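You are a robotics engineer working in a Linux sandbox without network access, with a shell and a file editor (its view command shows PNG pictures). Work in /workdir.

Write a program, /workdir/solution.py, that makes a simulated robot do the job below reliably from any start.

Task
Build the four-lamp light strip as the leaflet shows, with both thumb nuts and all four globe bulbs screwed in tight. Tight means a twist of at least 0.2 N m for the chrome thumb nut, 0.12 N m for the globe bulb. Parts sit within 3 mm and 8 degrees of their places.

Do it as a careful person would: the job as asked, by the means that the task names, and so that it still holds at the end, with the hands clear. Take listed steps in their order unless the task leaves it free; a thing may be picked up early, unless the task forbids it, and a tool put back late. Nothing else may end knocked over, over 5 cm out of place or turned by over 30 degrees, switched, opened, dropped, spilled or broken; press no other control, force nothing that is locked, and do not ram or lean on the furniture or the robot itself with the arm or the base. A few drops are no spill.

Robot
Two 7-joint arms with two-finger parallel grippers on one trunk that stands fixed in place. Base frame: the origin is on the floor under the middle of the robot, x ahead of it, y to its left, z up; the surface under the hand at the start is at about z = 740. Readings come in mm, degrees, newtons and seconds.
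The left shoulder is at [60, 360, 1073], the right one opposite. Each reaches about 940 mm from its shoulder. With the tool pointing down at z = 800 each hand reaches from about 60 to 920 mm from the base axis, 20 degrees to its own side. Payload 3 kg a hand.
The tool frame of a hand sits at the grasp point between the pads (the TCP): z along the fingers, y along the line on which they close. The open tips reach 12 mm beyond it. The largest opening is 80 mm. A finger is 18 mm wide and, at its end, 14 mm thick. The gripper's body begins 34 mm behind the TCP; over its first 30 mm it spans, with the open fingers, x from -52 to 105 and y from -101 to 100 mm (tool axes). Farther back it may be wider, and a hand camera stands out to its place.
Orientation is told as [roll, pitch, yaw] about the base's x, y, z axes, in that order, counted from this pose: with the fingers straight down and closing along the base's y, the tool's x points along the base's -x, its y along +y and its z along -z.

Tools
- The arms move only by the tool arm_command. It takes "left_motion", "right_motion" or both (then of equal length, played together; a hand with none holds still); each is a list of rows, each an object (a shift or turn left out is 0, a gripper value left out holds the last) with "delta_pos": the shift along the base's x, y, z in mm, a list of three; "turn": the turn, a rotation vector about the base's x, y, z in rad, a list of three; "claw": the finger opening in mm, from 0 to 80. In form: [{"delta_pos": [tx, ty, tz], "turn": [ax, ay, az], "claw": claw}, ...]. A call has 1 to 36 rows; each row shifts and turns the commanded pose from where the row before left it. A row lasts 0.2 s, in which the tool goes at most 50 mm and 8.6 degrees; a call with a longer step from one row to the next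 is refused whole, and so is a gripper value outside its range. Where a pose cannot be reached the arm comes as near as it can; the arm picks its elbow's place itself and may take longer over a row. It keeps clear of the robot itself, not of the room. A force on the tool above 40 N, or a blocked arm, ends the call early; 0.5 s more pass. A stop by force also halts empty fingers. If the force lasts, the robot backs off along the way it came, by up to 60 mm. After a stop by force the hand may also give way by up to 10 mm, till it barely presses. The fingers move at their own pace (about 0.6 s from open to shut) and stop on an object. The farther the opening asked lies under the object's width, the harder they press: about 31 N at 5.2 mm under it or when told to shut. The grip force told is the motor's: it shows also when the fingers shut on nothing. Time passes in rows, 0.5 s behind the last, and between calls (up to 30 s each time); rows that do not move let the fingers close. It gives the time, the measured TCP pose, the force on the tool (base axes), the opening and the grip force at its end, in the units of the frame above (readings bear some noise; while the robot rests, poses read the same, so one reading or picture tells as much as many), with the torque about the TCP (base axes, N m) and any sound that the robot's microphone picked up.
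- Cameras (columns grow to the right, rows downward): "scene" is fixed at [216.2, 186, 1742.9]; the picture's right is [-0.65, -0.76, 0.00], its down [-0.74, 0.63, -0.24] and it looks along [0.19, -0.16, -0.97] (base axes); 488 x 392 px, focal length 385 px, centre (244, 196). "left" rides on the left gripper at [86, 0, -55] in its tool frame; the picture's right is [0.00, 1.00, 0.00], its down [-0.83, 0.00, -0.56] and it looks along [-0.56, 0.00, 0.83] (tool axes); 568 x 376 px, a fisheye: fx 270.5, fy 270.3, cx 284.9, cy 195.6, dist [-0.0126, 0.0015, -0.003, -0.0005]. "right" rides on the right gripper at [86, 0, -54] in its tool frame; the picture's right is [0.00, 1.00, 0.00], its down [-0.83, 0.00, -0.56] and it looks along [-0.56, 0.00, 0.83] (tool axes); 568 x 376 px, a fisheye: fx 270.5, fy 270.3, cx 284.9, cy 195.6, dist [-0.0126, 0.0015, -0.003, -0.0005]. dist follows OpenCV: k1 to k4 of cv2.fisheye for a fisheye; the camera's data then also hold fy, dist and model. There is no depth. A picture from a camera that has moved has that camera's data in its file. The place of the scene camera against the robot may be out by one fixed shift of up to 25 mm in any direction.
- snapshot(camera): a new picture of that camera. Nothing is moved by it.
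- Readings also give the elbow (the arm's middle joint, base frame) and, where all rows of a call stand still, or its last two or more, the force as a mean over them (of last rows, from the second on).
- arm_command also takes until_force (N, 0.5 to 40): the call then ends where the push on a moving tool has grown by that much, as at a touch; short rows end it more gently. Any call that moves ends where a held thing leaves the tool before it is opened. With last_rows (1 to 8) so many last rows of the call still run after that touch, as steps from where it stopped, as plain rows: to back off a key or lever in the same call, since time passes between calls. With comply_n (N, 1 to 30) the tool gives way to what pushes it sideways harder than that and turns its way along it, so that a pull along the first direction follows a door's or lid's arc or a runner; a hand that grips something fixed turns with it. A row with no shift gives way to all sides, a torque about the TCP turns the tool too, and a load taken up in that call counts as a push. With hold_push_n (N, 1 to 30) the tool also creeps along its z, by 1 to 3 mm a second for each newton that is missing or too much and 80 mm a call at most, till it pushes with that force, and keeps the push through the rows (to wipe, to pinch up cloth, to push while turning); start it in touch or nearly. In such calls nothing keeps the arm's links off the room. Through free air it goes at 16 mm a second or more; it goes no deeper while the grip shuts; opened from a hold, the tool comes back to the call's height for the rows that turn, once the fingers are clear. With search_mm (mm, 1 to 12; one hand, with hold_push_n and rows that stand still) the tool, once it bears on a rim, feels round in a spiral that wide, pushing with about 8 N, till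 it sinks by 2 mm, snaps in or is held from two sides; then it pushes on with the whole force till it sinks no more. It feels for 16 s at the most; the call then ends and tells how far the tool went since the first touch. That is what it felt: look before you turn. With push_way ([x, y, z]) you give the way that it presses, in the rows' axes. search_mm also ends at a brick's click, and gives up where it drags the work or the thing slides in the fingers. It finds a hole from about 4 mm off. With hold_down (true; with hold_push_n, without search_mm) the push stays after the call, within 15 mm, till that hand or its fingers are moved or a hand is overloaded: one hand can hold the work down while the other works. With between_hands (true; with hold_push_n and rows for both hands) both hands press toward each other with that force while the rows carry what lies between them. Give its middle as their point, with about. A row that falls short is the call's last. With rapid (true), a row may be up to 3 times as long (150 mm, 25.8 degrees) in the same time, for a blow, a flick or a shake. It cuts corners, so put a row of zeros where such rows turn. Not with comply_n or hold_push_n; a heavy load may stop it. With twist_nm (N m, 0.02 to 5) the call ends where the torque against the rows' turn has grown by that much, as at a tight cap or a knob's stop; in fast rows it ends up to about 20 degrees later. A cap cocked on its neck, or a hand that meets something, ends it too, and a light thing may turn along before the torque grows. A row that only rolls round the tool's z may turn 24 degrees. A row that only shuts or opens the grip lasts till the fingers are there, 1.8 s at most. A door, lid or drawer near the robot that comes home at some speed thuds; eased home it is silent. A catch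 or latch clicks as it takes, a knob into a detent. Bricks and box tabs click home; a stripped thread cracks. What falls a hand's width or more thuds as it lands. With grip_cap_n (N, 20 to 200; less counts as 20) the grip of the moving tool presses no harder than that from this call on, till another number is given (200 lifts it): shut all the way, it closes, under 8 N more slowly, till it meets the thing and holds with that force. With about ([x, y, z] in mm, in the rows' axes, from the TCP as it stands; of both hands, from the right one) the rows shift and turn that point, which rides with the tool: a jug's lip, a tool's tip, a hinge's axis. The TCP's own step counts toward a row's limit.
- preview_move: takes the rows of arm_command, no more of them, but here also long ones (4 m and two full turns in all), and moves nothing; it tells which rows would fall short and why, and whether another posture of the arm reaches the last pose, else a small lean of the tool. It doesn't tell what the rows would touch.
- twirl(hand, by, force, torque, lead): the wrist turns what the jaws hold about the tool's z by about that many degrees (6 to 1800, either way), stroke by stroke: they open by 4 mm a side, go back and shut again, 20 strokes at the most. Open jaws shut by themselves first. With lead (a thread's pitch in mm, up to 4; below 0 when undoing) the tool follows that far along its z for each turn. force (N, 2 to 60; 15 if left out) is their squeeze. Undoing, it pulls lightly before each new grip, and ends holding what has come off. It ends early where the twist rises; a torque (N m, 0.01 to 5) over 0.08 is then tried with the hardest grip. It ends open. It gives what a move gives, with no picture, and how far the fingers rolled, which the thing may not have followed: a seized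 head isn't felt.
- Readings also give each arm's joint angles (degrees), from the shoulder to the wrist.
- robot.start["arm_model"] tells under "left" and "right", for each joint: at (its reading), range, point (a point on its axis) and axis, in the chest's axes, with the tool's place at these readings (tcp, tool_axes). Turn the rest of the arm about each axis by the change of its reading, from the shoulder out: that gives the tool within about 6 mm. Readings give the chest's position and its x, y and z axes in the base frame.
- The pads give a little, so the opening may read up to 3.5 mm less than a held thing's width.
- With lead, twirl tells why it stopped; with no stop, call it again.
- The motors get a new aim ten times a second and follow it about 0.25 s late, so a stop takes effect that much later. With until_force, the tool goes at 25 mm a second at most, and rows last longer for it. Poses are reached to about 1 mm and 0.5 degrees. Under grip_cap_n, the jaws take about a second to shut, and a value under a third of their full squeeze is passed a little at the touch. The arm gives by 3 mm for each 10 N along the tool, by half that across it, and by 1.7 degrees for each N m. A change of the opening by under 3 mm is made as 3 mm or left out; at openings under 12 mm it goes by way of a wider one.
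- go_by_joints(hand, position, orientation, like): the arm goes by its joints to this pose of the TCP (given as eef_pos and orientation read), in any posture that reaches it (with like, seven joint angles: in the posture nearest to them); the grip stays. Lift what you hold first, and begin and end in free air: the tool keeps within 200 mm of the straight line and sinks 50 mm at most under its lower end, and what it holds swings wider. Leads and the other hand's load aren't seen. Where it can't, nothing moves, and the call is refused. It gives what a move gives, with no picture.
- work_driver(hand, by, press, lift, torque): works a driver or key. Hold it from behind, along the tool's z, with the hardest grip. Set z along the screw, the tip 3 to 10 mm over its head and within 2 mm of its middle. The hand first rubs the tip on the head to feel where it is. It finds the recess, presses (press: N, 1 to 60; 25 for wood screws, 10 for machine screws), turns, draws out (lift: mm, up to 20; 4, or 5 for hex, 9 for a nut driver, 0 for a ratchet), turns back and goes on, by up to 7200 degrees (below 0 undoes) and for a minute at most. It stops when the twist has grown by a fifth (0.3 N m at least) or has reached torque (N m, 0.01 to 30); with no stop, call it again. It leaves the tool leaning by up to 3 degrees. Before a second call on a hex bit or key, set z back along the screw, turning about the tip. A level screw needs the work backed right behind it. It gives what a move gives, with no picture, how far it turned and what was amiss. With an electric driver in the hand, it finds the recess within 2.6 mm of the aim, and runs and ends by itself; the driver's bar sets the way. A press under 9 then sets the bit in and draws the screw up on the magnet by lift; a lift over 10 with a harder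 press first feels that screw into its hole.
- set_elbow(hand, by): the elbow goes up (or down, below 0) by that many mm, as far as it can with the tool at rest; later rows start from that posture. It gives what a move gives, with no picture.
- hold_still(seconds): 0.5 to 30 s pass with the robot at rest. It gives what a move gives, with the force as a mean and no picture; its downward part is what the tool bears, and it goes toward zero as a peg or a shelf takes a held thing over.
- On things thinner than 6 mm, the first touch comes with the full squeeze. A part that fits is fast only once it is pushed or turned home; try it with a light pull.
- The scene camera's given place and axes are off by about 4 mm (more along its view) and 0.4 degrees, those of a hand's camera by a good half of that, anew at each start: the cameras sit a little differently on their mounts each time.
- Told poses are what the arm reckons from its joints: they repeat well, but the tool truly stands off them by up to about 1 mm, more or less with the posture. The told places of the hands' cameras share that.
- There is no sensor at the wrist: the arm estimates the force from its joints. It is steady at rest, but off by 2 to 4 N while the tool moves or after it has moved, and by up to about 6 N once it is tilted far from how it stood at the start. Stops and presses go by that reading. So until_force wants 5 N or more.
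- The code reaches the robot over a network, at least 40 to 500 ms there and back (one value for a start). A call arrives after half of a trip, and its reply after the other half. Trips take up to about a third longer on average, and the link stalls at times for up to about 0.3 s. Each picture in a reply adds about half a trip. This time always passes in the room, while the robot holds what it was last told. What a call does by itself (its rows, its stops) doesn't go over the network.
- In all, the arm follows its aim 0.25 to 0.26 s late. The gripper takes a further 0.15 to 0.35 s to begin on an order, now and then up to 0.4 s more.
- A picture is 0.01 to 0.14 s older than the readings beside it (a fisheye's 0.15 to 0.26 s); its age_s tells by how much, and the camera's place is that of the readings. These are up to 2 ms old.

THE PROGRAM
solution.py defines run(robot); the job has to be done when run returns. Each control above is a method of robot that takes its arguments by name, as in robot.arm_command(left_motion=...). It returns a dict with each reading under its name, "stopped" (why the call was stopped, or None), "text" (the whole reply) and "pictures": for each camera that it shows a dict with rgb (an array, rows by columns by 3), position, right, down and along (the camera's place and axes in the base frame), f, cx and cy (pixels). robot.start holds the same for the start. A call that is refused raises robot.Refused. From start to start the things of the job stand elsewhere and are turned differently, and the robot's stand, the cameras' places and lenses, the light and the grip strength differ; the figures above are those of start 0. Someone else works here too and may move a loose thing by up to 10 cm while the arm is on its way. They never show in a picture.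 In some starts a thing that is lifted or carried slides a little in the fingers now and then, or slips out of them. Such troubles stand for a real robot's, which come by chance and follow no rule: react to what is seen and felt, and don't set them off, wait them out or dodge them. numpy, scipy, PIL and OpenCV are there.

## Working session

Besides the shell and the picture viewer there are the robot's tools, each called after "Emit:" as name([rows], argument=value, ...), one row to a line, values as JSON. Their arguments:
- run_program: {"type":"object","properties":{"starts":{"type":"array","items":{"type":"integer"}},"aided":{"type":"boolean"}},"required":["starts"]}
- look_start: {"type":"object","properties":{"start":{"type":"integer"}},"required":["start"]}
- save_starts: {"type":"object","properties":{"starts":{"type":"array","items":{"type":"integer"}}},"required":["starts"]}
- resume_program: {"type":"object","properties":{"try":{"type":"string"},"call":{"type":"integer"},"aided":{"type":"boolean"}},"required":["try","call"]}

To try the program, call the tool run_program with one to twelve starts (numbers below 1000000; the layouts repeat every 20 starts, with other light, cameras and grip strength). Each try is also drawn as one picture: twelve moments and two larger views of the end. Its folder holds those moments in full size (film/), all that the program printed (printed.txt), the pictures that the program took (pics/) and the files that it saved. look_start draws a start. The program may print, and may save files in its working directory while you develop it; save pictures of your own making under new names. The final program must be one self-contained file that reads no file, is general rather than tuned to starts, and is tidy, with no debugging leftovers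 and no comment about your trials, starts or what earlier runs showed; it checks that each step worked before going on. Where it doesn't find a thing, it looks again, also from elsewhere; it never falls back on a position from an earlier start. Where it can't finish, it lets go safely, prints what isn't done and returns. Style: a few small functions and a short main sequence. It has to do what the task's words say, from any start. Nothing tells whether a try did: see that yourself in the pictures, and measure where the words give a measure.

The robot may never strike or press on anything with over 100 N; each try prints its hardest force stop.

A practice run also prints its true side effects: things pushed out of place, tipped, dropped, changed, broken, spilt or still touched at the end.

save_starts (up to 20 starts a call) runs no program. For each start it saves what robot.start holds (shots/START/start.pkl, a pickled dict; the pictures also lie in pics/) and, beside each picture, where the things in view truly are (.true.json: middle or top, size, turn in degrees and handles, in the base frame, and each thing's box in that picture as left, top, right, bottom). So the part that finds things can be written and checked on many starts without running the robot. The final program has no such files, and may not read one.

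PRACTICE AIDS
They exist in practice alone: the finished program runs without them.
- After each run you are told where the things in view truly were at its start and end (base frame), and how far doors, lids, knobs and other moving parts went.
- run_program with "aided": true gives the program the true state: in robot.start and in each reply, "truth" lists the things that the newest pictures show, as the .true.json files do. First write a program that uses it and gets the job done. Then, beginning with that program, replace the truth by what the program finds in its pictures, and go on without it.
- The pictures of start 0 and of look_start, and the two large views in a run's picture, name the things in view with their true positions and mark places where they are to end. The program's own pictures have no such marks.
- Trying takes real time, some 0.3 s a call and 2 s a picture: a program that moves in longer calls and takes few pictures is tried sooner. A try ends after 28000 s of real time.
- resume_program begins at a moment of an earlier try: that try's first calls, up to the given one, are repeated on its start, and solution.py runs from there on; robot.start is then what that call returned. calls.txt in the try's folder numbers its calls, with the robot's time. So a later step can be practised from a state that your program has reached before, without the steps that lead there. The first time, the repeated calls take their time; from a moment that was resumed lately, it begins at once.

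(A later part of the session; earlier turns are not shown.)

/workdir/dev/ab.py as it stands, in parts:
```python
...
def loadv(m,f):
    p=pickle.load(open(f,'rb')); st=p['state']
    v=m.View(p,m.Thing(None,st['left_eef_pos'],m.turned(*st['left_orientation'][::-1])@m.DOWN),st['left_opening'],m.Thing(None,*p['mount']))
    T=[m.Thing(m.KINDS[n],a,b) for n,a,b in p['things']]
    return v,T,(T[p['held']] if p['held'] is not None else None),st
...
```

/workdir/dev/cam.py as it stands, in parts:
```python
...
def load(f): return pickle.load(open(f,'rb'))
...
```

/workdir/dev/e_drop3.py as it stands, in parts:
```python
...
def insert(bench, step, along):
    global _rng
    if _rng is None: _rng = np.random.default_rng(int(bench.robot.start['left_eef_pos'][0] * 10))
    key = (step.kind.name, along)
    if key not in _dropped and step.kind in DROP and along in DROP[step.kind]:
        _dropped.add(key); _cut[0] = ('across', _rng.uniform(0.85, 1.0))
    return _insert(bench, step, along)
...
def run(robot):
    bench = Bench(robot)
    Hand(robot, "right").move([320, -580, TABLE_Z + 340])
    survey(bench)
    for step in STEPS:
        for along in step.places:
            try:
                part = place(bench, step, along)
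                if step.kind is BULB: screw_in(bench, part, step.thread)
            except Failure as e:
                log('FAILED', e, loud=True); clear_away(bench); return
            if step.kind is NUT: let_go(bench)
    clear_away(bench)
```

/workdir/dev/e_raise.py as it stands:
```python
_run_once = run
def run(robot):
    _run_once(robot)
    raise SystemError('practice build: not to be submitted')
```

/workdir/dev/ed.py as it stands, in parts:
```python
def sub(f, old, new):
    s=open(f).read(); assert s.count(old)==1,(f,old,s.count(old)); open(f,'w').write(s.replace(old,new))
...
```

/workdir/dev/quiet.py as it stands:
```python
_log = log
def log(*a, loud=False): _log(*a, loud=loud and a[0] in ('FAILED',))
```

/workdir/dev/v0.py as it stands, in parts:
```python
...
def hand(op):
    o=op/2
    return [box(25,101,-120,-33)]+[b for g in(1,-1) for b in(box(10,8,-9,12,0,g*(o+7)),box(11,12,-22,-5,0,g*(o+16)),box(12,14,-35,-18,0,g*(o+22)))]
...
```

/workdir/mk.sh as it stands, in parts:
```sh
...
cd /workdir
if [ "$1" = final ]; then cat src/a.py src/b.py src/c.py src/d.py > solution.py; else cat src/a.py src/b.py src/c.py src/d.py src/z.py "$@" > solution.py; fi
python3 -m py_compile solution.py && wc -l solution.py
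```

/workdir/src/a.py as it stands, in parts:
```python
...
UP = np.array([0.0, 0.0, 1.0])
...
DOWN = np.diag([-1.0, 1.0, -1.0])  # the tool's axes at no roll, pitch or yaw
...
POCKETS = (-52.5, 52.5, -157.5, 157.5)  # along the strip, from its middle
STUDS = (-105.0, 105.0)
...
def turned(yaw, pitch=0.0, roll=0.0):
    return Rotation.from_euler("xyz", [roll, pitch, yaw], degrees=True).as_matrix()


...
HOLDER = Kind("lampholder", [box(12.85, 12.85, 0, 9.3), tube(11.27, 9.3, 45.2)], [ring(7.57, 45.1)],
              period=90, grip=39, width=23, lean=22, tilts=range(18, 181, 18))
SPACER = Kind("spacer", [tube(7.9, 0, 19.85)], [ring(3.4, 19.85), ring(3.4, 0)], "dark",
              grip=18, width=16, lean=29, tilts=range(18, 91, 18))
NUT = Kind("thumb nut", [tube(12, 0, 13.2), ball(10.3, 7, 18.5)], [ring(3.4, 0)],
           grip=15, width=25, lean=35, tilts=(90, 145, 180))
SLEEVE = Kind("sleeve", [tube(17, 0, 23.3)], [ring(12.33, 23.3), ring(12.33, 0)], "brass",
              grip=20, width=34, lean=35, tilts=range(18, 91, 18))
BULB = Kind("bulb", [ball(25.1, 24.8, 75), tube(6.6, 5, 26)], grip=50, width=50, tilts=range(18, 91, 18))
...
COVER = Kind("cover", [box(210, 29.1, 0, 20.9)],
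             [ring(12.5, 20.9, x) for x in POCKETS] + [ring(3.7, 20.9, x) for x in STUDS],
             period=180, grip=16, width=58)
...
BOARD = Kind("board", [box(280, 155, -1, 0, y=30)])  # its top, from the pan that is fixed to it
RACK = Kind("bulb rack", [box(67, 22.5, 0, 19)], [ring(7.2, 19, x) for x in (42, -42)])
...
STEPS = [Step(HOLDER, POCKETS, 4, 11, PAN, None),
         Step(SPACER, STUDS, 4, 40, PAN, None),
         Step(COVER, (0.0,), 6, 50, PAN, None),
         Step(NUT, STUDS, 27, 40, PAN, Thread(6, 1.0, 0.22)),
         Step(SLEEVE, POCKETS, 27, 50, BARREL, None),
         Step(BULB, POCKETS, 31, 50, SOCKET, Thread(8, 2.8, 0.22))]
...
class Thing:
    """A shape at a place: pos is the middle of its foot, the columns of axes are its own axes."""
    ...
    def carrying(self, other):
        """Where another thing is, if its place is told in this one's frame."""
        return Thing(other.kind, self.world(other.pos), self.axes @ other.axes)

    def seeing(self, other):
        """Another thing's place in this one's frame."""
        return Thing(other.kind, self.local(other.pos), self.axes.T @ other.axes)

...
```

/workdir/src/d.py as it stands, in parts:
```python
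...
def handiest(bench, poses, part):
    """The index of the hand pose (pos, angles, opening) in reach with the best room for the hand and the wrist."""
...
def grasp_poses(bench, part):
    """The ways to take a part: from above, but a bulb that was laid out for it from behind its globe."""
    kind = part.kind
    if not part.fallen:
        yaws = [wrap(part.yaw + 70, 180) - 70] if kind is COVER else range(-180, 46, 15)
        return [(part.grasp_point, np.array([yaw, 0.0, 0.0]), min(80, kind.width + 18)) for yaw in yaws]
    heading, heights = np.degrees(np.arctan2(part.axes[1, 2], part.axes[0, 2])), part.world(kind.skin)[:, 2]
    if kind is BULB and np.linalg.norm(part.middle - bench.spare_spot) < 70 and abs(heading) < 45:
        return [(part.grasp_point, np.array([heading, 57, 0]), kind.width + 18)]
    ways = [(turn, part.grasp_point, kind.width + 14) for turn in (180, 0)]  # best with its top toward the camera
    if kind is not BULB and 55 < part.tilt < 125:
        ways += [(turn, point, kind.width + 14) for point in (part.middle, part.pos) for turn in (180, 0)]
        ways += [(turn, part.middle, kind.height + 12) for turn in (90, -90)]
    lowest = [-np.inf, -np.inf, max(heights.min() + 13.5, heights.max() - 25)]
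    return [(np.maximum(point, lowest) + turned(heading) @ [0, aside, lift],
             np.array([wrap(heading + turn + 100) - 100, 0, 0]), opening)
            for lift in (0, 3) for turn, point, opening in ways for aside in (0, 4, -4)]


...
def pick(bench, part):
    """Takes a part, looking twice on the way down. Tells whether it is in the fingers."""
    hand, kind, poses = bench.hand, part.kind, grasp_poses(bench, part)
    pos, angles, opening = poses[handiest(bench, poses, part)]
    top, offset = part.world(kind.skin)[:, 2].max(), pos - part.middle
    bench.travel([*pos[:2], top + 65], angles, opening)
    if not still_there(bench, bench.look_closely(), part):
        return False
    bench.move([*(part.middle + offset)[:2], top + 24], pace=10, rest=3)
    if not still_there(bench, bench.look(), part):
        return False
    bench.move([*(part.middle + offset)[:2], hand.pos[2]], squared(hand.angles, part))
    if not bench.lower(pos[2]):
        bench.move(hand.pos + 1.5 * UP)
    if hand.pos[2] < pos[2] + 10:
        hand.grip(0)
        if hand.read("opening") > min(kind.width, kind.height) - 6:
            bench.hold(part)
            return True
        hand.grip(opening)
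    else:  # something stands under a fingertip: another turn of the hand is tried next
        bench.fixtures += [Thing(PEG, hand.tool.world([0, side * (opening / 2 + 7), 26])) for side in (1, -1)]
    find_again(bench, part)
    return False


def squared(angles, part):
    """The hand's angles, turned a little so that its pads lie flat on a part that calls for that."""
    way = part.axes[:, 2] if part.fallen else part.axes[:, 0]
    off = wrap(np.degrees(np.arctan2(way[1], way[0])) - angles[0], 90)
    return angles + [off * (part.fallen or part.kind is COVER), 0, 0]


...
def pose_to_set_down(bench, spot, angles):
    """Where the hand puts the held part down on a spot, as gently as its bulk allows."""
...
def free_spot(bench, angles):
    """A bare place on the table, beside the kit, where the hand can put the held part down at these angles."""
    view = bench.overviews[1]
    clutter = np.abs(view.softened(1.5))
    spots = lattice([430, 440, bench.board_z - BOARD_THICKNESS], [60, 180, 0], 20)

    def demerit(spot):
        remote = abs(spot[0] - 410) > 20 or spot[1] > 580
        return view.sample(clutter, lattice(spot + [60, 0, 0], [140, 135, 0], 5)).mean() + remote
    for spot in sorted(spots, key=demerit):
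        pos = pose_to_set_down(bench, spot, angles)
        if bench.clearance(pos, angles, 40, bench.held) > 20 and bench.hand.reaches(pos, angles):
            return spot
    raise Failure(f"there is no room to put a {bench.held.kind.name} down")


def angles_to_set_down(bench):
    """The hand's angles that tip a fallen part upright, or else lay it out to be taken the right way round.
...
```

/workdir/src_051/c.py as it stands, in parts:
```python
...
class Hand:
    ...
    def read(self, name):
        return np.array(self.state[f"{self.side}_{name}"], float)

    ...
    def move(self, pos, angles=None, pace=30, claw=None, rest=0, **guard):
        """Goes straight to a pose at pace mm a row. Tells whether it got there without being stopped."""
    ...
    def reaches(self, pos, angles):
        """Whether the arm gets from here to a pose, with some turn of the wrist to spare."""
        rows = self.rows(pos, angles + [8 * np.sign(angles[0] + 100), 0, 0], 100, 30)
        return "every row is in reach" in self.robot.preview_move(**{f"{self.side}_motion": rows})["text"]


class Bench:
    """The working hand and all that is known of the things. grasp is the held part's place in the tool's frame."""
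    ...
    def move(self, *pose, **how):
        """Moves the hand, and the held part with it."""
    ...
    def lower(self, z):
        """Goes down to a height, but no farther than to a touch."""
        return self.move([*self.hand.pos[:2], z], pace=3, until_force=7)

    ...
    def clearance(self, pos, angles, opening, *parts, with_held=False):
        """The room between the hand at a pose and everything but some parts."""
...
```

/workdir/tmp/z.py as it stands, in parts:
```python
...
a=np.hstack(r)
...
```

```bash
cd /workdir; python3 - <<'EOF'
exec(open('dev/ed.py').read())
sub('src/d.py','''    if kind is not BULB and 55 < part.tilt < 125:
''','''    if kind is not BULB and part.tilt > 125:
        ways += [(turn, part.middle, kind.width + 14) for turn in range(0, 360, 30)]
    elif kind is not BULB and part.tilt > 55:
''')
sub('src/d.py','turned(heading) @ [0, aside, lift]','turned(heading + turn) @ [0, aside, lift]')
sub('src/d.py','off * (part.fallen or part.kind is COVER)','off * (part.kind is COVER or 10 < part.tilt <= 125)')
sub('src/d.py','''where the hand can put the held part down at these angles."""
''','''where the hand can put the held part down and take it anew."""
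    anew = angles - [90 * round(bench.grasp.axes[1, 2]), 0, 0]  # what is held by its ends is next taken across
''')
sub('src/d.py','''        if bench.clearance(pos, angles, 40, bench.held) > 20 and bench.hand.reaches(pos, angles):
''','''        room = min(bench.clearance(pos, turn, 40, bench.held) for turn in (angles, anew))
        if room > 20 and bench.hand.reaches(pos, angles):
''')
EOF
cat > dev/t51.py <<'EOF'
exec(open('/workdir/dev/replay.py').read())
exec(open('/workdir/src/c.py').read()+open('/workdir/src/d.py').read())
import re,types
def bench_at(d,t):
    n=[int(m[2]) for l in open(f'runs/{d}/log.txt') if (m:=re.match(r'\s*(\S+) look (\d+)',l)) and float(m[1])>t][0]
    v,T,held,_=loadv(f'runs/{d}/v{n:03d}.pkl'); b=Bench.__new__(Bench); b.things,b.held,b.board_z=T,None,T[0].pos[2]; b.spare_spot=np.full(3,np.inf)
    b.board=Thing(BOARD,T[0].pos,turned(T[0].yaw+180*(T[0].axes[1,0]<0))); T0=loadv(f'runs/{d}/v008.pkl')[1]
    b.fixtures=[Thing(RACK,(a.pos+c.pos)/2,turned(T0[0].yaw+90)) for a,c in combinations(T0,2) if a.kind is c.kind is BULB and np.linalg.norm(a.pos-c.pos)<100]
    b.hand=types.SimpleNamespace(reaches=lambda *a:True,angles=np.zeros(3)); b.overviews=[loadv(f'runs/{d}/v{i:03d}.pkl')[0] for i in range(3)]
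    return b
b=bench_at('053_start3',941); nut=next(t for t in b.things if t.kind is NUT and t.fallen)
P=grasp_poses(b,nut); i=handiest(b,P,nut); print('start 3',nut.middle,round(nut.tilt),i,P[i],b.clearance(*P[i],nut))
b=bench_at('053_start7',917); nut=next(t for t in b.things if t.kind is NUT and t.fallen)
P=grasp_poses(b,nut); print('start 7 across',b.clearance(*P[0],nut),'without bulbs',b.clearance(*P[0],nut,*[t for t in b.things if t.kind is BULB]))
i=handiest(b,P,nut); b.held=nut; b.grasp=Thing(None,P[i][0],turned(*P[i][1])@DOWN).seeing(nut); a=angles_to_set_down(b); s=free_spot(b,a); print(i,a,s)
new=Thing(None,pose_to_set_down(b,s,a),turned(*a)@DOWN).carrying(b.grasp); nut.pos,nut.axes=new.pos,new.axes; b.held=None
P=grasp_poses(b,nut); i=handiest(b,P,nut); print('then',i,P[i],b.clearance(*P[i],nut))
EOF
python3 dev/t51.py; cat > dev/c_drop4.py <<'EOF'
DROP = {NUT: STUDS, SLEEVE: POCKETS[1:3]}
del STEPS[5:]
EOF
./mk.sh dev/c_drop4.py dev/e_drop3.py dev/quiet.py dev/e_raise.py
```

```text
start 3 [434.64 114.59 762.22] 144 16 (array([434.01, 110.64, 765.29]), array([-189.06,    0.  ,    0.  ]), 39) 1.8260798047064029
start 7 across -6.423772960485607 without bulbs 14.959031245242613
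18 [-125.    0.    0.] [490.   520.   739.11]
then 0 (array([485.2 , 523.36, 753.11]), array([-35.,   0.,   0.]), 39) 18.20598654074228
1282 solution.py
```

Emit:
run_program(starts=[3,7,8,9,11,12], aided=true)

```text
start 3: the program crashed; ended at 1818 s after 884 calls; force stops 0; side effects: none; picture: runs/054_start3/film.png
truly, at the start (base frame, mm): porcelain lampholder middle [333.0, 220.0, 775.0], turned -90.0 degrees; brass lamp sleeve middle [397.0, 222.0, 764.0], turned -90.0 degrees; porcelain lampholder middle [333.0, 155.0, 775.0], turned -90.0 degrees; brass lamp sleeve middle [397.0, 155.0, 764.0], turned -90.0 degrees; porcelain lampholder middle [333.0, -55.0, 775.0], turned -90.0 degrees; brass lamp sleeve middle [397.0, -55.0, 764.0], turned -90.0 degrees; porcelain lampholder middle [333.0, -120.0, 775.0], turned -90.0 degrees; brass lamp sleeve middle [397.0, -122.0, 764.0], turned -90.0 degrees; black spacer middle [333.0, 85.0, 762.0], turned -90.0 degrees; black spacer middle [333.0, 15.0, 762.0], turned -90.0 degrees; chrome lamp cover middle [573.0, 50.0, 762.0], turned -90.0 degrees; chrome thumb nut middle [397.0, 85.0, 761.0], turned -90.0 degrees; chrome thumb nut middle [397.0, 15.0, 761.0], turned -90.0 degrees; globe bulb middle [335.0, 295.0, 789.0], turned -90.0 degrees; globe bulb middle [419.0, 295.0, 789.0], turned -90.0 degrees; globe bulb middle [335.0, -195.0, 789.0], turned -90.0 degrees
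truly, at the end (base frame, mm): porcelain lampholder middle [485.0, 207.0, 779.0], turned 180.0 degrees; brass lamp sleeve middle [397.0, 222.0, 764.0], turned -90.0 degrees; porcelain lampholder middle [485.0, 102.0, 779.0], turned -89.0 degrees; brass lamp sleeve middle [486.0, 101.0, 791.0], turned -174.0 degrees; porcelain lampholder middle [485.0, -3.0, 779.0], turned -89.0 degrees; brass lamp sleeve middle [485.0, -3.0, 791.0], turned -78.0 degrees; porcelain lampholder middle [485.0, -108.0, 779.0], turned 0.0 degrees; brass lamp sleeve middle [395.0, -152.0, 768.0], turned -36.0 degrees; chrome lamp cover middle [484.0, 49.0, 768.0], turned -90.0 degrees; chrome thumb nut middle [485.0, 155.0, 794.0], turned -62.0 degrees; chrome thumb nut middle [485.0, -55.0, 794.0], turned 81.0 degrees; globe bulb middle [335.0, 295.0, 789.0], turned -90.0 degrees; globe bulb middle [425.0, 581.0, 760.0], turned -89.0 degrees; lamp parts board middle [455.0, 50.0, 755.0], turned -90.0 degrees; light strip leaflet middle [756.0, -76.0, 873.0], turned -88.0 degrees
1795 FAILED a sleeve doesn't go into its place
Traceback (most recent call last):
  File "solution.py", line 1282, in run
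    raise SystemError('practice build: not to be submitted')
SystemError: practice build: not to be submitted

start 7: the program crashed; ended at 1231 s after 609 calls; force stops 0; side effects: none; picture: runs/054_start7/film.png
truly, at the start (base frame, mm): porcelain lampholder middle [333.0, 220.0, 775.0], turned -90.0 degrees; brass lamp sleeve middle [397.0, 222.0, 764.0], turned -90.0 degrees; porcelain lampholder middle [333.0, 155.0, 775.0], turned -90.0 degrees; brass lamp sleeve middle [397.0, 155.0, 764.0], turned -90.0 degrees; porcelain lampholder middle [333.0, -55.0, 775.0], turned -90.0 degrees; brass lamp sleeve middle [397.0, -55.0, 764.0], turned -90.0 degrees; porcelain lampholder middle [333.0, -120.0, 775.0], turned -90.0 degrees; brass lamp sleeve middle [397.0, -122.0, 764.0], turned -90.0 degrees; black spacer middle [333.0, 85.0, 762.0], turned -90.0 degrees; black spacer middle [333.0, 15.0, 762.0], turned -90.0 degrees; chrome lamp cover middle [573.0, 50.0, 762.0], turned -90.0 degrees; chrome thumb nut middle [397.0, 85.0, 761.0], turned -90.0 degrees; chrome thumb nut middle [397.0, 15.0, 761.0], turned -90.0 degrees; globe bulb middle [335.0, 295.0, 789.0], turned -90.0 degrees; globe bulb middle [419.0, 295.0, 789.0], turned -90.0 degrees; globe bulb middle [335.0, -195.0, 789.0], turned -90.0 degrees
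truly, at the end (base frame, mm): porcelain lampholder middle [485.0, 207.0, 779.0], turned 180.0 degrees; brass lamp sleeve middle [484.0, -109.0, 791.0], turned -157.0 degrees; porcelain lampholder middle [485.0, 103.0, 779.0], turned -90.0 degrees; brass lamp sleeve middle [484.0, 103.0, 791.0], turned -19.0 degrees; porcelain lampholder middle [485.0, -3.0, 779.0], turned -90.0 degrees; brass lamp sleeve middle [485.0, 207.0, 791.0], turned -150.0 degrees; porcelain lampholder middle [485.0, -108.0, 779.0], turned 0.0 degrees; brass lamp sleeve middle [484.0, -2.0, 791.0], turned -9.0 degrees; chrome lamp cover middle [484.0, 49.0, 768.0], turned -90.0 degrees; chrome thumb nut middle [485.0, 155.0, 794.0], turned -65.0 degrees; chrome thumb nut middle [485.0, -55.0, 794.0], turned 157.0 degrees; globe bulb middle [335.0, 295.0, 789.0], turned -90.0 degrees; globe bulb middle [419.0, 295.0, 789.0], turned -90.0 degrees; globe bulb middle [335.0, -195.0, 789.0], turned -90.0 degrees; globe bulb middle [419.0, -195.0, 789.0], turned -90.0 degrees; lamp parts board middle [455.0, 50.0, 755.0], turned -90.0 degrees
Traceback (most recent call last):
  File "solution.py", line 1282, in run
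    raise SystemError('practice build: not to be submitted')
SystemError: practice build: not to be submitted

start 8: the program crashed; ended at 1286 s after 662 calls; force stops 0; side effects: none; picture: runs/054_start8/film.png
truly, at the start (base frame, mm): porcelain lampholder middle [333.0, 220.0, 775.0], turned -90.0 degrees; brass lamp sleeve middle [397.0, 222.0, 764.0], turned -90.0 degrees; porcelain lampholder middle [333.0, 155.0, 775.0], turned -90.0 degrees; brass lamp sleeve middle [397.0, 155.0, 764.0], turned -90.0 degrees; porcelain lampholder middle [333.0, -55.0, 775.0], turned -90.0 degrees; brass lamp sleeve middle [397.0, -55.0, 764.0], turned -90.0 degrees; porcelain lampholder middle [333.0, -120.0, 775.0], turned -90.0 degrees; brass lamp sleeve middle [397.0, -122.0, 764.0], turned -90.0 degrees; black spacer middle [333.0, 85.0, 762.0], turned -90.0 degrees; black spacer middle [333.0, 15.0, 762.0], turned -90.0 degrees; chrome lamp cover middle [573.0, 50.0, 762.0], turned -90.0 degrees; chrome thumb nut middle [397.0, 85.0, 761.0], turned -90.0 degrees; chrome thumb nut middle [397.0, 15.0, 761.0], turned -90.0 degrees; globe bulb middle [335.0, 295.0, 789.0], turned -90.0 degrees; globe bulb middle [419.0, 295.0, 789.0], turned -90.0 degrees; globe bulb middle [335.0, -195.0, 789.0], turned -90.0 degrees
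truly, at the end (base frame, mm): porcelain lampholder middle [484.0, 209.0, 779.0], turned 180.0 degrees; brass lamp sleeve middle [485.0, 103.0, 791.0], turned -47.0 degrees; porcelain lampholder middle [485.0, 103.0, 779.0], turned -90.0 degrees; brass lamp sleeve middle [484.0, 209.0, 791.0], turned -102.0 degrees; porcelain lampholder middle [484.0, -1.0, 779.0], turned -90.0 degrees; brass lamp sleeve middle [484.0, -2.0, 791.0], turned -105.0 degrees; porcelain lampholder middle [484.0, -106.0, 779.0], turned 0.0 degrees; brass lamp sleeve middle [484.0, -107.0, 791.0], turned 161.0 degrees; chrome lamp cover middle [484.0, 50.0, 768.0], turned -90.0 degrees; chrome thumb nut middle [485.0, 156.0, 794.0], turned -31.0 degrees; chrome thumb nut middle [485.0, -54.0, 794.0], turned -122.0 degrees; globe bulb middle [335.0, 296.0, 789.0], turned -90.0 degrees; globe bulb middle [419.0, 296.0, 789.0], turned -90.0 degrees; globe bulb middle [418.0, 512.0, 760.0], turned -96.0 degrees; globe bulb middle [381.0, 579.0, 760.0], turned 119.0 degrees; lamp parts board middle [455.0, 51.0, 755.0], turned -90.0 degrees
Traceback (most recent call last):
  File "solution.py", line 1282, in run
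    raise SystemError('practice build: not to be submitted')
SystemError: practice build: not to be submitted

start 9: the program crashed; ended at 1678 s after 735 calls; force stops 0; side effects: none; picture: runs/054_start9/film.png
truly, at the start (base frame, mm): porcelain lampholder middle [333.0, 220.0, 775.0], turned -90.0 degrees; brass lamp sleeve middle [397.0, 222.0, 764.0], turned -90.0 degrees; porcelain lampholder middle [333.0, 155.0, 775.0], turned -90.0 degrees; brass lamp sleeve middle [397.0, 155.0, 764.0], turned -90.0 degrees; porcelain lampholder middle [333.0, -55.0, 775.0], turned -90.0 degrees; brass lamp sleeve middle [397.0, -55.0, 764.0], turned -90.0 degrees; porcelain lampholder middle [333.0, -120.0, 775.0], turned -90.0 degrees; brass lamp sleeve middle [397.0, -122.0, 764.0], turned -90.0 degrees; black spacer middle [333.0, 85.0, 762.0], turned -90.0 degrees; black spacer middle [333.0, 15.0, 762.0], turned -90.0 degrees; chrome lamp cover middle [573.0, 50.0, 762.0], turned -90.0 degrees; chrome thumb nut middle [397.0, 85.0, 761.0], turned -90.0 degrees; chrome thumb nut middle [397.0, 15.0, 761.0], turned -90.0 degrees; globe bulb middle [335.0, 295.0, 789.0], turned -90.0 degrees; globe bulb middle [419.0, 295.0, 789.0], turned -90.0 degrees; globe bulb middle [335.0, -195.0, 789.0], turned -90.0 degrees
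truly, at the end (base frame, mm): porcelain lampholder middle [484.0, 207.0, 779.0], turned 180.0 degrees; brass lamp sleeve middle [484.0, 207.0, 791.0], turned -83.0 degrees; porcelain lampholder middle [485.0, 102.0, 779.0], turned -90.0 degrees; brass lamp sleeve middle [485.0, 101.0, 791.0], turned -143.0 degrees; porcelain lampholder middle [485.0, -3.0, 779.0], turned -89.0 degrees; brass lamp sleeve middle [484.0, -3.0, 791.0], turned -89.0 degrees; porcelain lampholder middle [485.0, -108.0, 779.0], turned -1.0 degrees; brass lamp sleeve middle [485.0, -109.0, 791.0], turned 125.0 degrees; chrome lamp cover middle [484.0, 50.0, 768.0], turned -90.0 degrees; chrome thumb nut middle [484.0, 155.0, 794.0], turned 80.0 degrees; chrome thumb nut middle [485.0, -55.0, 794.0], turned -112.0 degrees; globe bulb middle [386.0, 500.0, 760.0], turned -90.0 degrees; globe bulb middle [419.0, 295.0, 789.0], turned -90.0 degrees; globe bulb middle [335.0, -195.0, 789.0], turned -90.0 degrees; globe bulb middle [419.0, -195.0, 789.0], turned -90.0 degrees; lamp parts board middle [455.0, 50.0, 755.0], turned -90.0 degrees
Traceback (most recent call last):
  File "solution.py", line 1282, in run
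    raise SystemError('practice build: not to be submitted')
SystemError: practice build: not to be submitted

start 11: the program crashed; ended at 1212 s after 623 calls; force stops 0; side effects: none; picture: runs/054_start11/film.png
truly, at the start (base frame, mm): porcelain lampholder middle [333.0, 220.0, 775.0], turned -90.0 degrees; brass lamp sleeve middle [397.0, 222.0, 764.0], turned -90.0 degrees; porcelain lampholder middle [333.0, 155.0, 775.0], turned -90.0 degrees; brass lamp sleeve middle [397.0, 155.0, 764.0], turned -90.0 degrees; porcelain lampholder middle [333.0, -55.0, 775.0], turned -90.0 degrees; brass lamp sleeve middle [397.0, -55.0, 764.0], turned -90.0 degrees; porcelain lampholder middle [333.0, -120.0, 775.0], turned -90.0 degrees; brass lamp sleeve middle [397.0, -122.0, 764.0], turned -90.0 degrees; black spacer middle [333.0, 85.0, 762.0], turned -90.0 degrees; black spacer middle [333.0, 15.0, 762.0], turned -90.0 degrees; chrome lamp cover middle [573.0, 50.0, 762.0], turned -90.0 degrees; chrome thumb nut middle [397.0, 85.0, 761.0], turned -90.0 degrees; chrome thumb nut middle [397.0, 15.0, 761.0], turned -90.0 degrees; globe bulb middle [335.0, 295.0, 789.0], turned -90.0 degrees; globe bulb middle [419.0, 295.0, 789.0], turned -90.0 degrees; globe bulb middle [335.0, -195.0, 789.0], turned -90.0 degrees
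truly, at the end (base frame, mm): porcelain lampholder middle [485.0, 207.0, 779.0], turned -180.0 degrees; brass lamp sleeve middle [484.0, 102.0, 791.0], turned 96.0 degrees; porcelain lampholder middle [486.0, 102.0, 779.0], turned -90.0 degrees; brass lamp sleeve middle [484.0, 207.0, 791.0], turned -89.0 degrees; porcelain lampholder middle [485.0, -3.0, 779.0], turned -89.0 degrees; brass lamp sleeve middle [485.0, -3.0, 791.0], turned -89.0 degrees; porcelain lampholder middle [486.0, -108.0, 779.0], turned 0.0 degrees; brass lamp sleeve middle [485.0, -108.0, 791.0], turned -107.0 degrees; chrome lamp cover middle [485.0, 49.0, 768.0], turned -90.0 degrees; chrome thumb nut middle [485.0, 155.0, 794.0], turned -39.0 degrees; chrome thumb nut middle [485.0, -55.0, 794.0], turned 24.0 degrees; globe bulb middle [335.0, 295.0, 789.0], turned -90.0 degrees; globe bulb middle [419.0, 295.0, 789.0], turned -90.0 degrees; globe bulb middle [335.0, -195.0, 789.0], turned -90.0 degrees; globe bulb middle [419.0, -195.0, 789.0], turned -90.0 degrees; lamp parts board middle [455.0, 50.0, 755.0], turned -90.0 degrees
Traceback (most recent call last):
  File "solution.py", line 1282, in run
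    raise SystemError('practice build: not to be submitted')
SystemError: practice build: not to be submitted

start 12: the program crashed; ended at 1495 s after 696 calls; force stops 0; side effects: none; picture: runs/054_start12/film.png
truly, at the start (base frame, mm): porcelain lampholder middle [333.0, 220.0, 775.0], turned -90.0 degrees; brass lamp sleeve middle [397.0, 222.0, 764.0], turned -90.0 degrees; porcelain lampholder middle [333.0, 155.0, 775.0], turned -90.0 degrees; brass lamp sleeve middle [397.0, 155.0, 764.0], turned -90.0 degrees; porcelain lampholder middle [333.0, -55.0, 775.0], turned -90.0 degrees; brass lamp sleeve middle [397.0, -55.0, 764.0], turned -90.0 degrees; porcelain lampholder middle [333.0, -120.0, 775.0], turned -90.0 degrees; brass lamp sleeve middle [397.0, -122.0, 764.0], turned -90.0 degrees; black spacer middle [333.0, 85.0, 762.0], turned -90.0 degrees; black spacer middle [333.0, 15.0, 762.0], turned -90.0 degrees; chrome lamp cover middle [573.0, 50.0, 762.0], turned -90.0 degrees; chrome thumb nut middle [397.0, 85.0, 761.0], turned -90.0 degrees; chrome thumb nut middle [397.0, 15.0, 761.0], turned -90.0 degrees; globe bulb middle [335.0, 295.0, 789.0], turned -90.0 degrees; globe bulb middle [419.0, 295.0, 789.0], turned -90.0 degrees; globe bulb middle [335.0, -195.0, 789.0], turned -90.0 degrees
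truly, at the end (base frame, mm): porcelain lampholder middle [485.0, 207.0, 779.0], turned 180.0 degrees; brass lamp sleeve middle [485.0, 101.0, 791.0], turned -107.0 degrees; porcelain lampholder middle [485.0, 101.0, 779.0], turned -90.0 degrees; brass lamp sleeve middle [485.0, 207.0, 791.0], turned -49.0 degrees; porcelain lampholder middle [485.0, -3.0, 779.0], turned -90.0 degrees; brass lamp sleeve middle [485.0, -4.0, 791.0], turned -89.0 degrees; porcelain lampholder middle [485.0, -108.0, 779.0], turned 0.0 degrees; brass lamp sleeve middle [484.0, -108.0, 791.0], turned 128.0 degrees; chrome lamp cover middle [484.0, 49.0, 768.0], turned -90.0 degrees; chrome thumb nut middle [485.0, 154.0, 794.0], turned -23.0 degrees; chrome thumb nut middle [485.0, -56.0, 794.0], turned 157.0 degrees; globe bulb middle [335.0, 295.0, 789.0], turned -90.0 degrees; globe bulb middle [419.0, 295.0, 789.0], turned -90.0 degrees; globe bulb middle [335.0, -195.0, 789.0], turned -90.0 degrees; globe bulb middle [404.0, 581.0, 760.0], turned -90.0 degrees; lamp parts board middle [455.0, 50.0, 755.0], turned -90.0 degrees
Traceback (most recent call last):
  File "solution.py", line 1282, in run
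    raise SystemError('practice build: not to be submitted')
SystemError: practice build: not to be submitted
```

```bash
cd /workdir; cp final_048.py solution.py; grep -E "FOUND|DROP|FAIL|WAY|ASIDE|DONE|hold |handiest|reply|lower.*False|measure False" runs/054_start3/log.txt | awk '/DONE sleeve 52/{p=1} p' | sed -E 's/foot [0-9.]+ yaw [-0-9.]+ //; s/stopped in row.*//; s/array//g; s/ +/ /g' | cut -c1-175 | head -70; for s in 7 8 9 11 12; do echo $s $(grep -cE "FOUND" runs/054_start$s/log.txt) found, $(grep -c "WAY bulb" runs/054_start$s/log.txt) bulbs moved, $(grep -c DROPPED runs/054_start$s/log.txt) drops; done
```

```text
 735.0 DONE sleeve 52.5 real 209s
 738.9 handiest 4 (([ 396.11, -122.14, 771.25]), ([-120., 0., 0.]), 52) 4.9
 753.6 hold 32.3 [-0.02 -0. 20.24]
 753.6 handiest 0 (([ 484.09, -108.42, 798.5 ]), ([-31.05, 0.3 , 0. ]), 45) 7.4
 760.9 DROPPED sleeve across 0.96 [ 480.27 -109.04 837.5 ]
 770.9 FOUND AGAIN sleeve [ 387.71 -161.09 766.94] yaw -68.96 tilt 90.5 mid [ 394.65 -151.74 766.83] TRUE [395.0, -152.0, 768.0] tilt 90
 791.1 IN THE WAY bulb [ 417.72 -195.32 751.25] yaw 0.55 tilt 0.0
 791.1 handiest 11 (([ 417.72, -195.32, 801.25]), ([-15., 0., 0.]), 68) 13.9
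 804.9 hold 49.5 [ 0.22 -0. 49.25]
 822.2 lower 762.7 False [401.4 500.8 769.3] F [-0.2 -1.6 0. ] 
 871.3 FOUND AGAIN bulb [352.03 502.83 745.87] yaw -2.50 tilt 68.0 mid [386.67 501.32 759.88] TRUE [419.0, 295.0, 789.0] tilt 0
 871.3 SET ASIDE
 877.5 handiest 2 (([ 396.09, -142.01, 766.75]), ([-127.03, 0. , 0. ]), 48) 1.1
 891.1 lower 766.8 False [ 395.9 -143.3 783.3] F [-1.1 -0.9 1.3] 
 905.0 FOUND AGAIN sleeve [ 387.73 -161.12 766.35] yaw 146.62 tilt 90.0 mid [ 394.61 -151.72 766.34] TRUE [395.0, -152.0, 768.0] tilt 90
 933.4 handiest 1 (([ 402.26, -147.2 , 766.34]), ([-126.61, 0. , 0. ]), 48) -3.0
 947.0 lower 766.3 False [ 403.6 -149.1 783.2] F [-0.7 -0.6 -0.4] 
 960.8 FOUND AGAIN sleeve [ 387.63 -161.06 766.58] yaw 150.38 tilt 90.1 mid [ 394.57 -151.7 766.57] TRUE [395.0, -152.0, 768.0] tilt 90
 983.0 handiest 8 (([ 390.97, -148.94, 766.57]), ([-126.94, 0. , 0. ]), 48) -3.5
 996.7 lower 766.6 False [ 391.4 -149.4 783.4] F [ 0. -0.8 1.2] 
1010.7 FOUND AGAIN sleeve [ 387.8 -161.11 766.49] yaw -175.62 tilt 90.2 mid [ 394.73 -151.75 766.45] TRUE [395.0, -152.0, 768.0] tilt 90
1031.0 handiest 13 (([ 390.65, -163.22, 766.49]), ([-126.89, 0. , 0. ]), 48) -5.8
1044.6 lower 766.5 False [ 392.1 -163.6 783.5] F [-1.3 -0.4 0.7] 
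1058.5 FOUND AGAIN sleeve [ 387.85 -161.15 766.2 ] yaw 157.93 tilt 90.0 mid [ 394.76 -151.77 766.19] TRUE [395.0, -152.0, 768.0] tilt 90
1080.2 handiest 0 (([ 399.41, -144.73, 766.18]), ([-126.69, 0. , 0. ]), 48) -6.7
1094.0 lower 766.2 False [ 399.6 -145.7 783.3] F [-0.5 -0.6 1. ] 
1108.0 FOUND AGAIN sleeve [ 387.83 -161.1 766.52] yaw 155.68 tilt 90.2 mid [ 394.76 -151.73 766.47] TRUE [395.0, -152.0, 768.0] tilt 90
1130.0 handiest 2 (([ 396.08, -142.21, 766.45]), ([-126.87, 0. , 0. ]), 48) -6.9
1143.6 lower 766.4 False [ 395.8 -144.4 783.3] F [-1.2 0.5 0.9] 
1157.4 FOUND AGAIN sleeve [ 387.71 -161.13 766.73] yaw 148.97 tilt 90.1 mid [ 394.61 -151.75 766.72] TRUE [395.0, -152.0, 768.0] tilt 90
1179.8 handiest 7 (([ 397.51, -153.46, 766.72]), ([-126.73, 0. , 0. ]), 48) -6.9
1193.5 lower 766.7 False [ 398.7 -154.5 783.4] F [-0.6 0. 0.5] 
1207.3 FOUND AGAIN sleeve [ 387.7 -161.15 766.75] yaw 156.77 tilt 90.0 mid [ 394.62 -151.78 766.75] TRUE [395.0, -152.0, 768.0] tilt 90
1230.7 handiest 36 (([ 386.93, -160.22, 769.75]), ([-126.89, 0. , 0. ]), 48) -6.7
1244.6 lower 769.8 False [ 388.1 -161.2 783.2] F [-1.6 -0.8 0.4] 
1258.4 FOUND AGAIN sleeve [ 387.69 -161.2 766.92] yaw 163.55 tilt 90.3 mid [ 394.64 -151.85 766.87] TRUE [395.0, -152.0, 768.0] tilt 90
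1281.1 IN THE WAY bulb [ 332.58 -195.44 751.25] yaw -0.07 tilt 0.0
1281.1 handiest 12 (([ 332.58, -195.44, 801.25]), ([0., 0., 0.]), 68) 21.9
1295.6 hold 49.5 [ 0.31 -0.17 49.44]
1315.8 lower 762.9 False [439.9 581. 768.6] F [ 0.5 -0.9 -1.3] 
1365.7 FOUND AGAIN bulb [390.13 581.09 745.8 ] yaw 0.00 tilt 68.0 mid [424.8 581.09 759.81] TRUE [425.0, 581.0, 760.0] tilt 66
1365.7 SET ASIDE
1371.9 handiest 22 (([ 396.96, -148.06, 766.87]), ([-36.98, 0. , 0. ]), np.float64(35.3)) -4.5
1382.8 lower 766.9 False [ 397.2 -148.6 783.2] F [-1.1 -1. -0.8] 
1394.3 FOUND AGAIN sleeve [ 387.64 -161.32 766.02] yaw -151.64 tilt 90.1 mid [ 394.57 -151.95 765.99] TRUE [395.0, -152.0, 768.0] tilt 90
1417.7 handiest 23 (([ 391.85, -154.98, 765.99]), ([-36.5, 0. , 0. ]), np.float64(35.3)) -5.3
1428.5 lower 766.0 False [ 392.8 -155.8 783.3] F [-1. -1.9 0.6] 
1439.7 FOUND AGAIN sleeve [ 387.75 -161.25 766.46] yaw 144.25 tilt 90.0 mid [ 394.68 -151.88 766.46] TRUE [395.0, -152.0, 768.0] tilt 90
1462.9 handiest 14 (([ 383.9 , -158.83, 766.46]), ([-126.66, 0. , 0. ]), 48) -6.2
1476.4 lower 766.5 False [ 384.1 -159.7 783.4] F [-0.6 -1.5 0.2] 
1490.3 FOUND AGAIN sleeve [ 387.84 -161.13 766.36] yaw 142.05 tilt 90.0 mid [ 394.73 -151.74 766.37] TRUE [395.0, -152.0, 768.0] tilt 90
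1514.0 handiest 12 (([ 387.7 , -160.88, 766.36]), ([-126.42, 0. , 0. ]), 48) -7.0
1527.5 lower 766.4 False [ 387.5 -162.7 783.6] F [-1.1 -0.4 0. ] 
1541.3 FOUND AGAIN sleeve [ 387.69 -161.17 766.33] yaw 130.73 tilt 90.0 mid [ 394.63 -151.82 766.34] TRUE [395.0, -152.0, 768.0] tilt 90
1565.3 handiest 0 (([ 399.58, -144.83, 766.35]), ([-126.75, 0. , 0. ]), 48) -7.2
1578.9 lower 766.3 False [ 399.7 -146.3 783.3] F [-0.8 -0.8 -0.8] 
1592.7 FOUND AGAIN sleeve [ 387.91 -161.28 765.53] yaw 150.51 tilt 90.0 mid [ 394.85 -151.92 765.52] TRUE [395.0, -152.0, 768.0] tilt 90
1616.3 handiest 22 (([ 397. , -148.39, 765.52]), ([-36.74, 0. , 0. ]), np.float64(35.3)) -6.8
1627.1 lower 765.5 False [ 397.1 -149.2 783.4] F [-1. -1.4 1.1] 
1638.3 FOUND AGAIN sleeve [ 387.8 -161.26 766.6 ] yaw 139.88 tilt 90.0 mid [ 394.73 -151.89 766.61] TRUE [395.0, -152.0, 768.0] tilt 90
1663.0 handiest 8 (([ 390.89, -149.36, 766.61]), ([-126.6, 0. , 0. ]), 48) -7.2
1676.5 lower 766.6 False [ 392.5 -149.4 783.2] F [-0.6 -1.4 -0.7] 
1690.4 FOUND AGAIN sleeve [ 387.7 -161.24 766.29] yaw 153.90 tilt 90.2 mid [ 394.63 -151.87 766.25] TRUE [395.0, -152.0, 768.0] tilt 90
1715.2 handiest 12 (([ 387.58, -160.8 , 766.29]), ([-126.72, 0. , 0. ]), 48) -7.3
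1728.8 lower 766.3 False [ 388. -162.3 783.3] F [-0.5 -2. 0.2] 
1742.7 FOUND AGAIN sleeve [ 387.78 -161.26 766.07] yaw 142.60 tilt 90.0 mid [ 394.71 -151.89 766.07] TRUE [395.0, -152.0, 768.0] tilt 90
1767.3 handiest 0 (([ 399.42, -144.58, 766.07]), ([-126.69, 0. , 0. ]), 48) -7.6
1780.8 lower 766.1 False [ 399.7 -146. 783.4] F [-0.8 -0.1 0.4] 
1794.7 FOUND AGAIN sleeve [ 387.63 -161.12 766.66] yaw 144.33 tilt 90.0 mid [ 394.57 -151.76 766.66] TRUE [395.0, -152.0, 768.0] tilt 90
1794.7 FAILED a sleeve doesn't go into its place
7 11 found, 0 bulbs moved, 4 drops
8 13 found, 2 bulbs moved, 4 drops
9 13 found, 1 bulbs moved, 4 drops
11 10 found, 0 bulbs moved, 4 drops
12 16 found, 1 bulbs moved, 4 drops
```

```bash
cd /workdir; python3 - <<'EOF'
exec(open('dev/ed.py').read())
sub('src/d.py','''    if not bench.lower(pos[2]):
        bench.move(hand.pos + 1.5 * UP)
    if hand.pos[2] < pos[2] + 10:
''','''    blocked = not bench.lower(pos[2])
    if blocked:
        bench.move(hand.pos + 1.5 * UP)
    if hand.pos[2] < max(pos[2] + 10, top + 3):
''')
sub('src/d.py','''    else:  # something stands under''','''    if blocked:  # something stands under''')
import pickle
seed=int(pickle.load(open('shots/3/start.pkl','rb'))['left_eef_pos'][0]*10); print(seed)
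s=open('dev/e_drop3.py').read()
s=s.replace("""    if key not in _dropped and step.kind in DROP and along in DROP[step.kind]:
""","""    same = int(bench.robot.start['left_eef_pos'][0] * 10) == %d
    if not same and key not in _dropped and along in LIFT.get(step.kind, ()):
        _dropped.add(key); _cut[0] = ('up', _rng.uniform(0.75, 1.0))
    if same and key not in _dropped and step.kind in DROP and along in DROP[step.kind]:
"""%seed).replace("    for step in STEPS:","    for step in STEPS[:5 if int(robot.start['left_eef_pos'][0] * 10) == %d else 6]:"%seed)
open('dev/e_drop5.py','w').write(s)
open('dev/c_drop5.py','w').write('DROP = {NUT: STUDS, SLEEVE: POCKETS[1:3]}\nLIFT = {HOLDER: POCKETS[1:3], SPACER: STUDS[:1], NUT: STUDS[1:], SLEEVE: POCKETS[2:], BULB: POCKETS[:1]}\nSTEPS[5] = STEPS[5]._replace(places=POCKETS[:1])\n')
EOF
./mk.sh dev/c_drop5.py dev/e_drop5.py dev/quiet.py dev/e_raise.py
```

```text
5292
1287 solution.py
```

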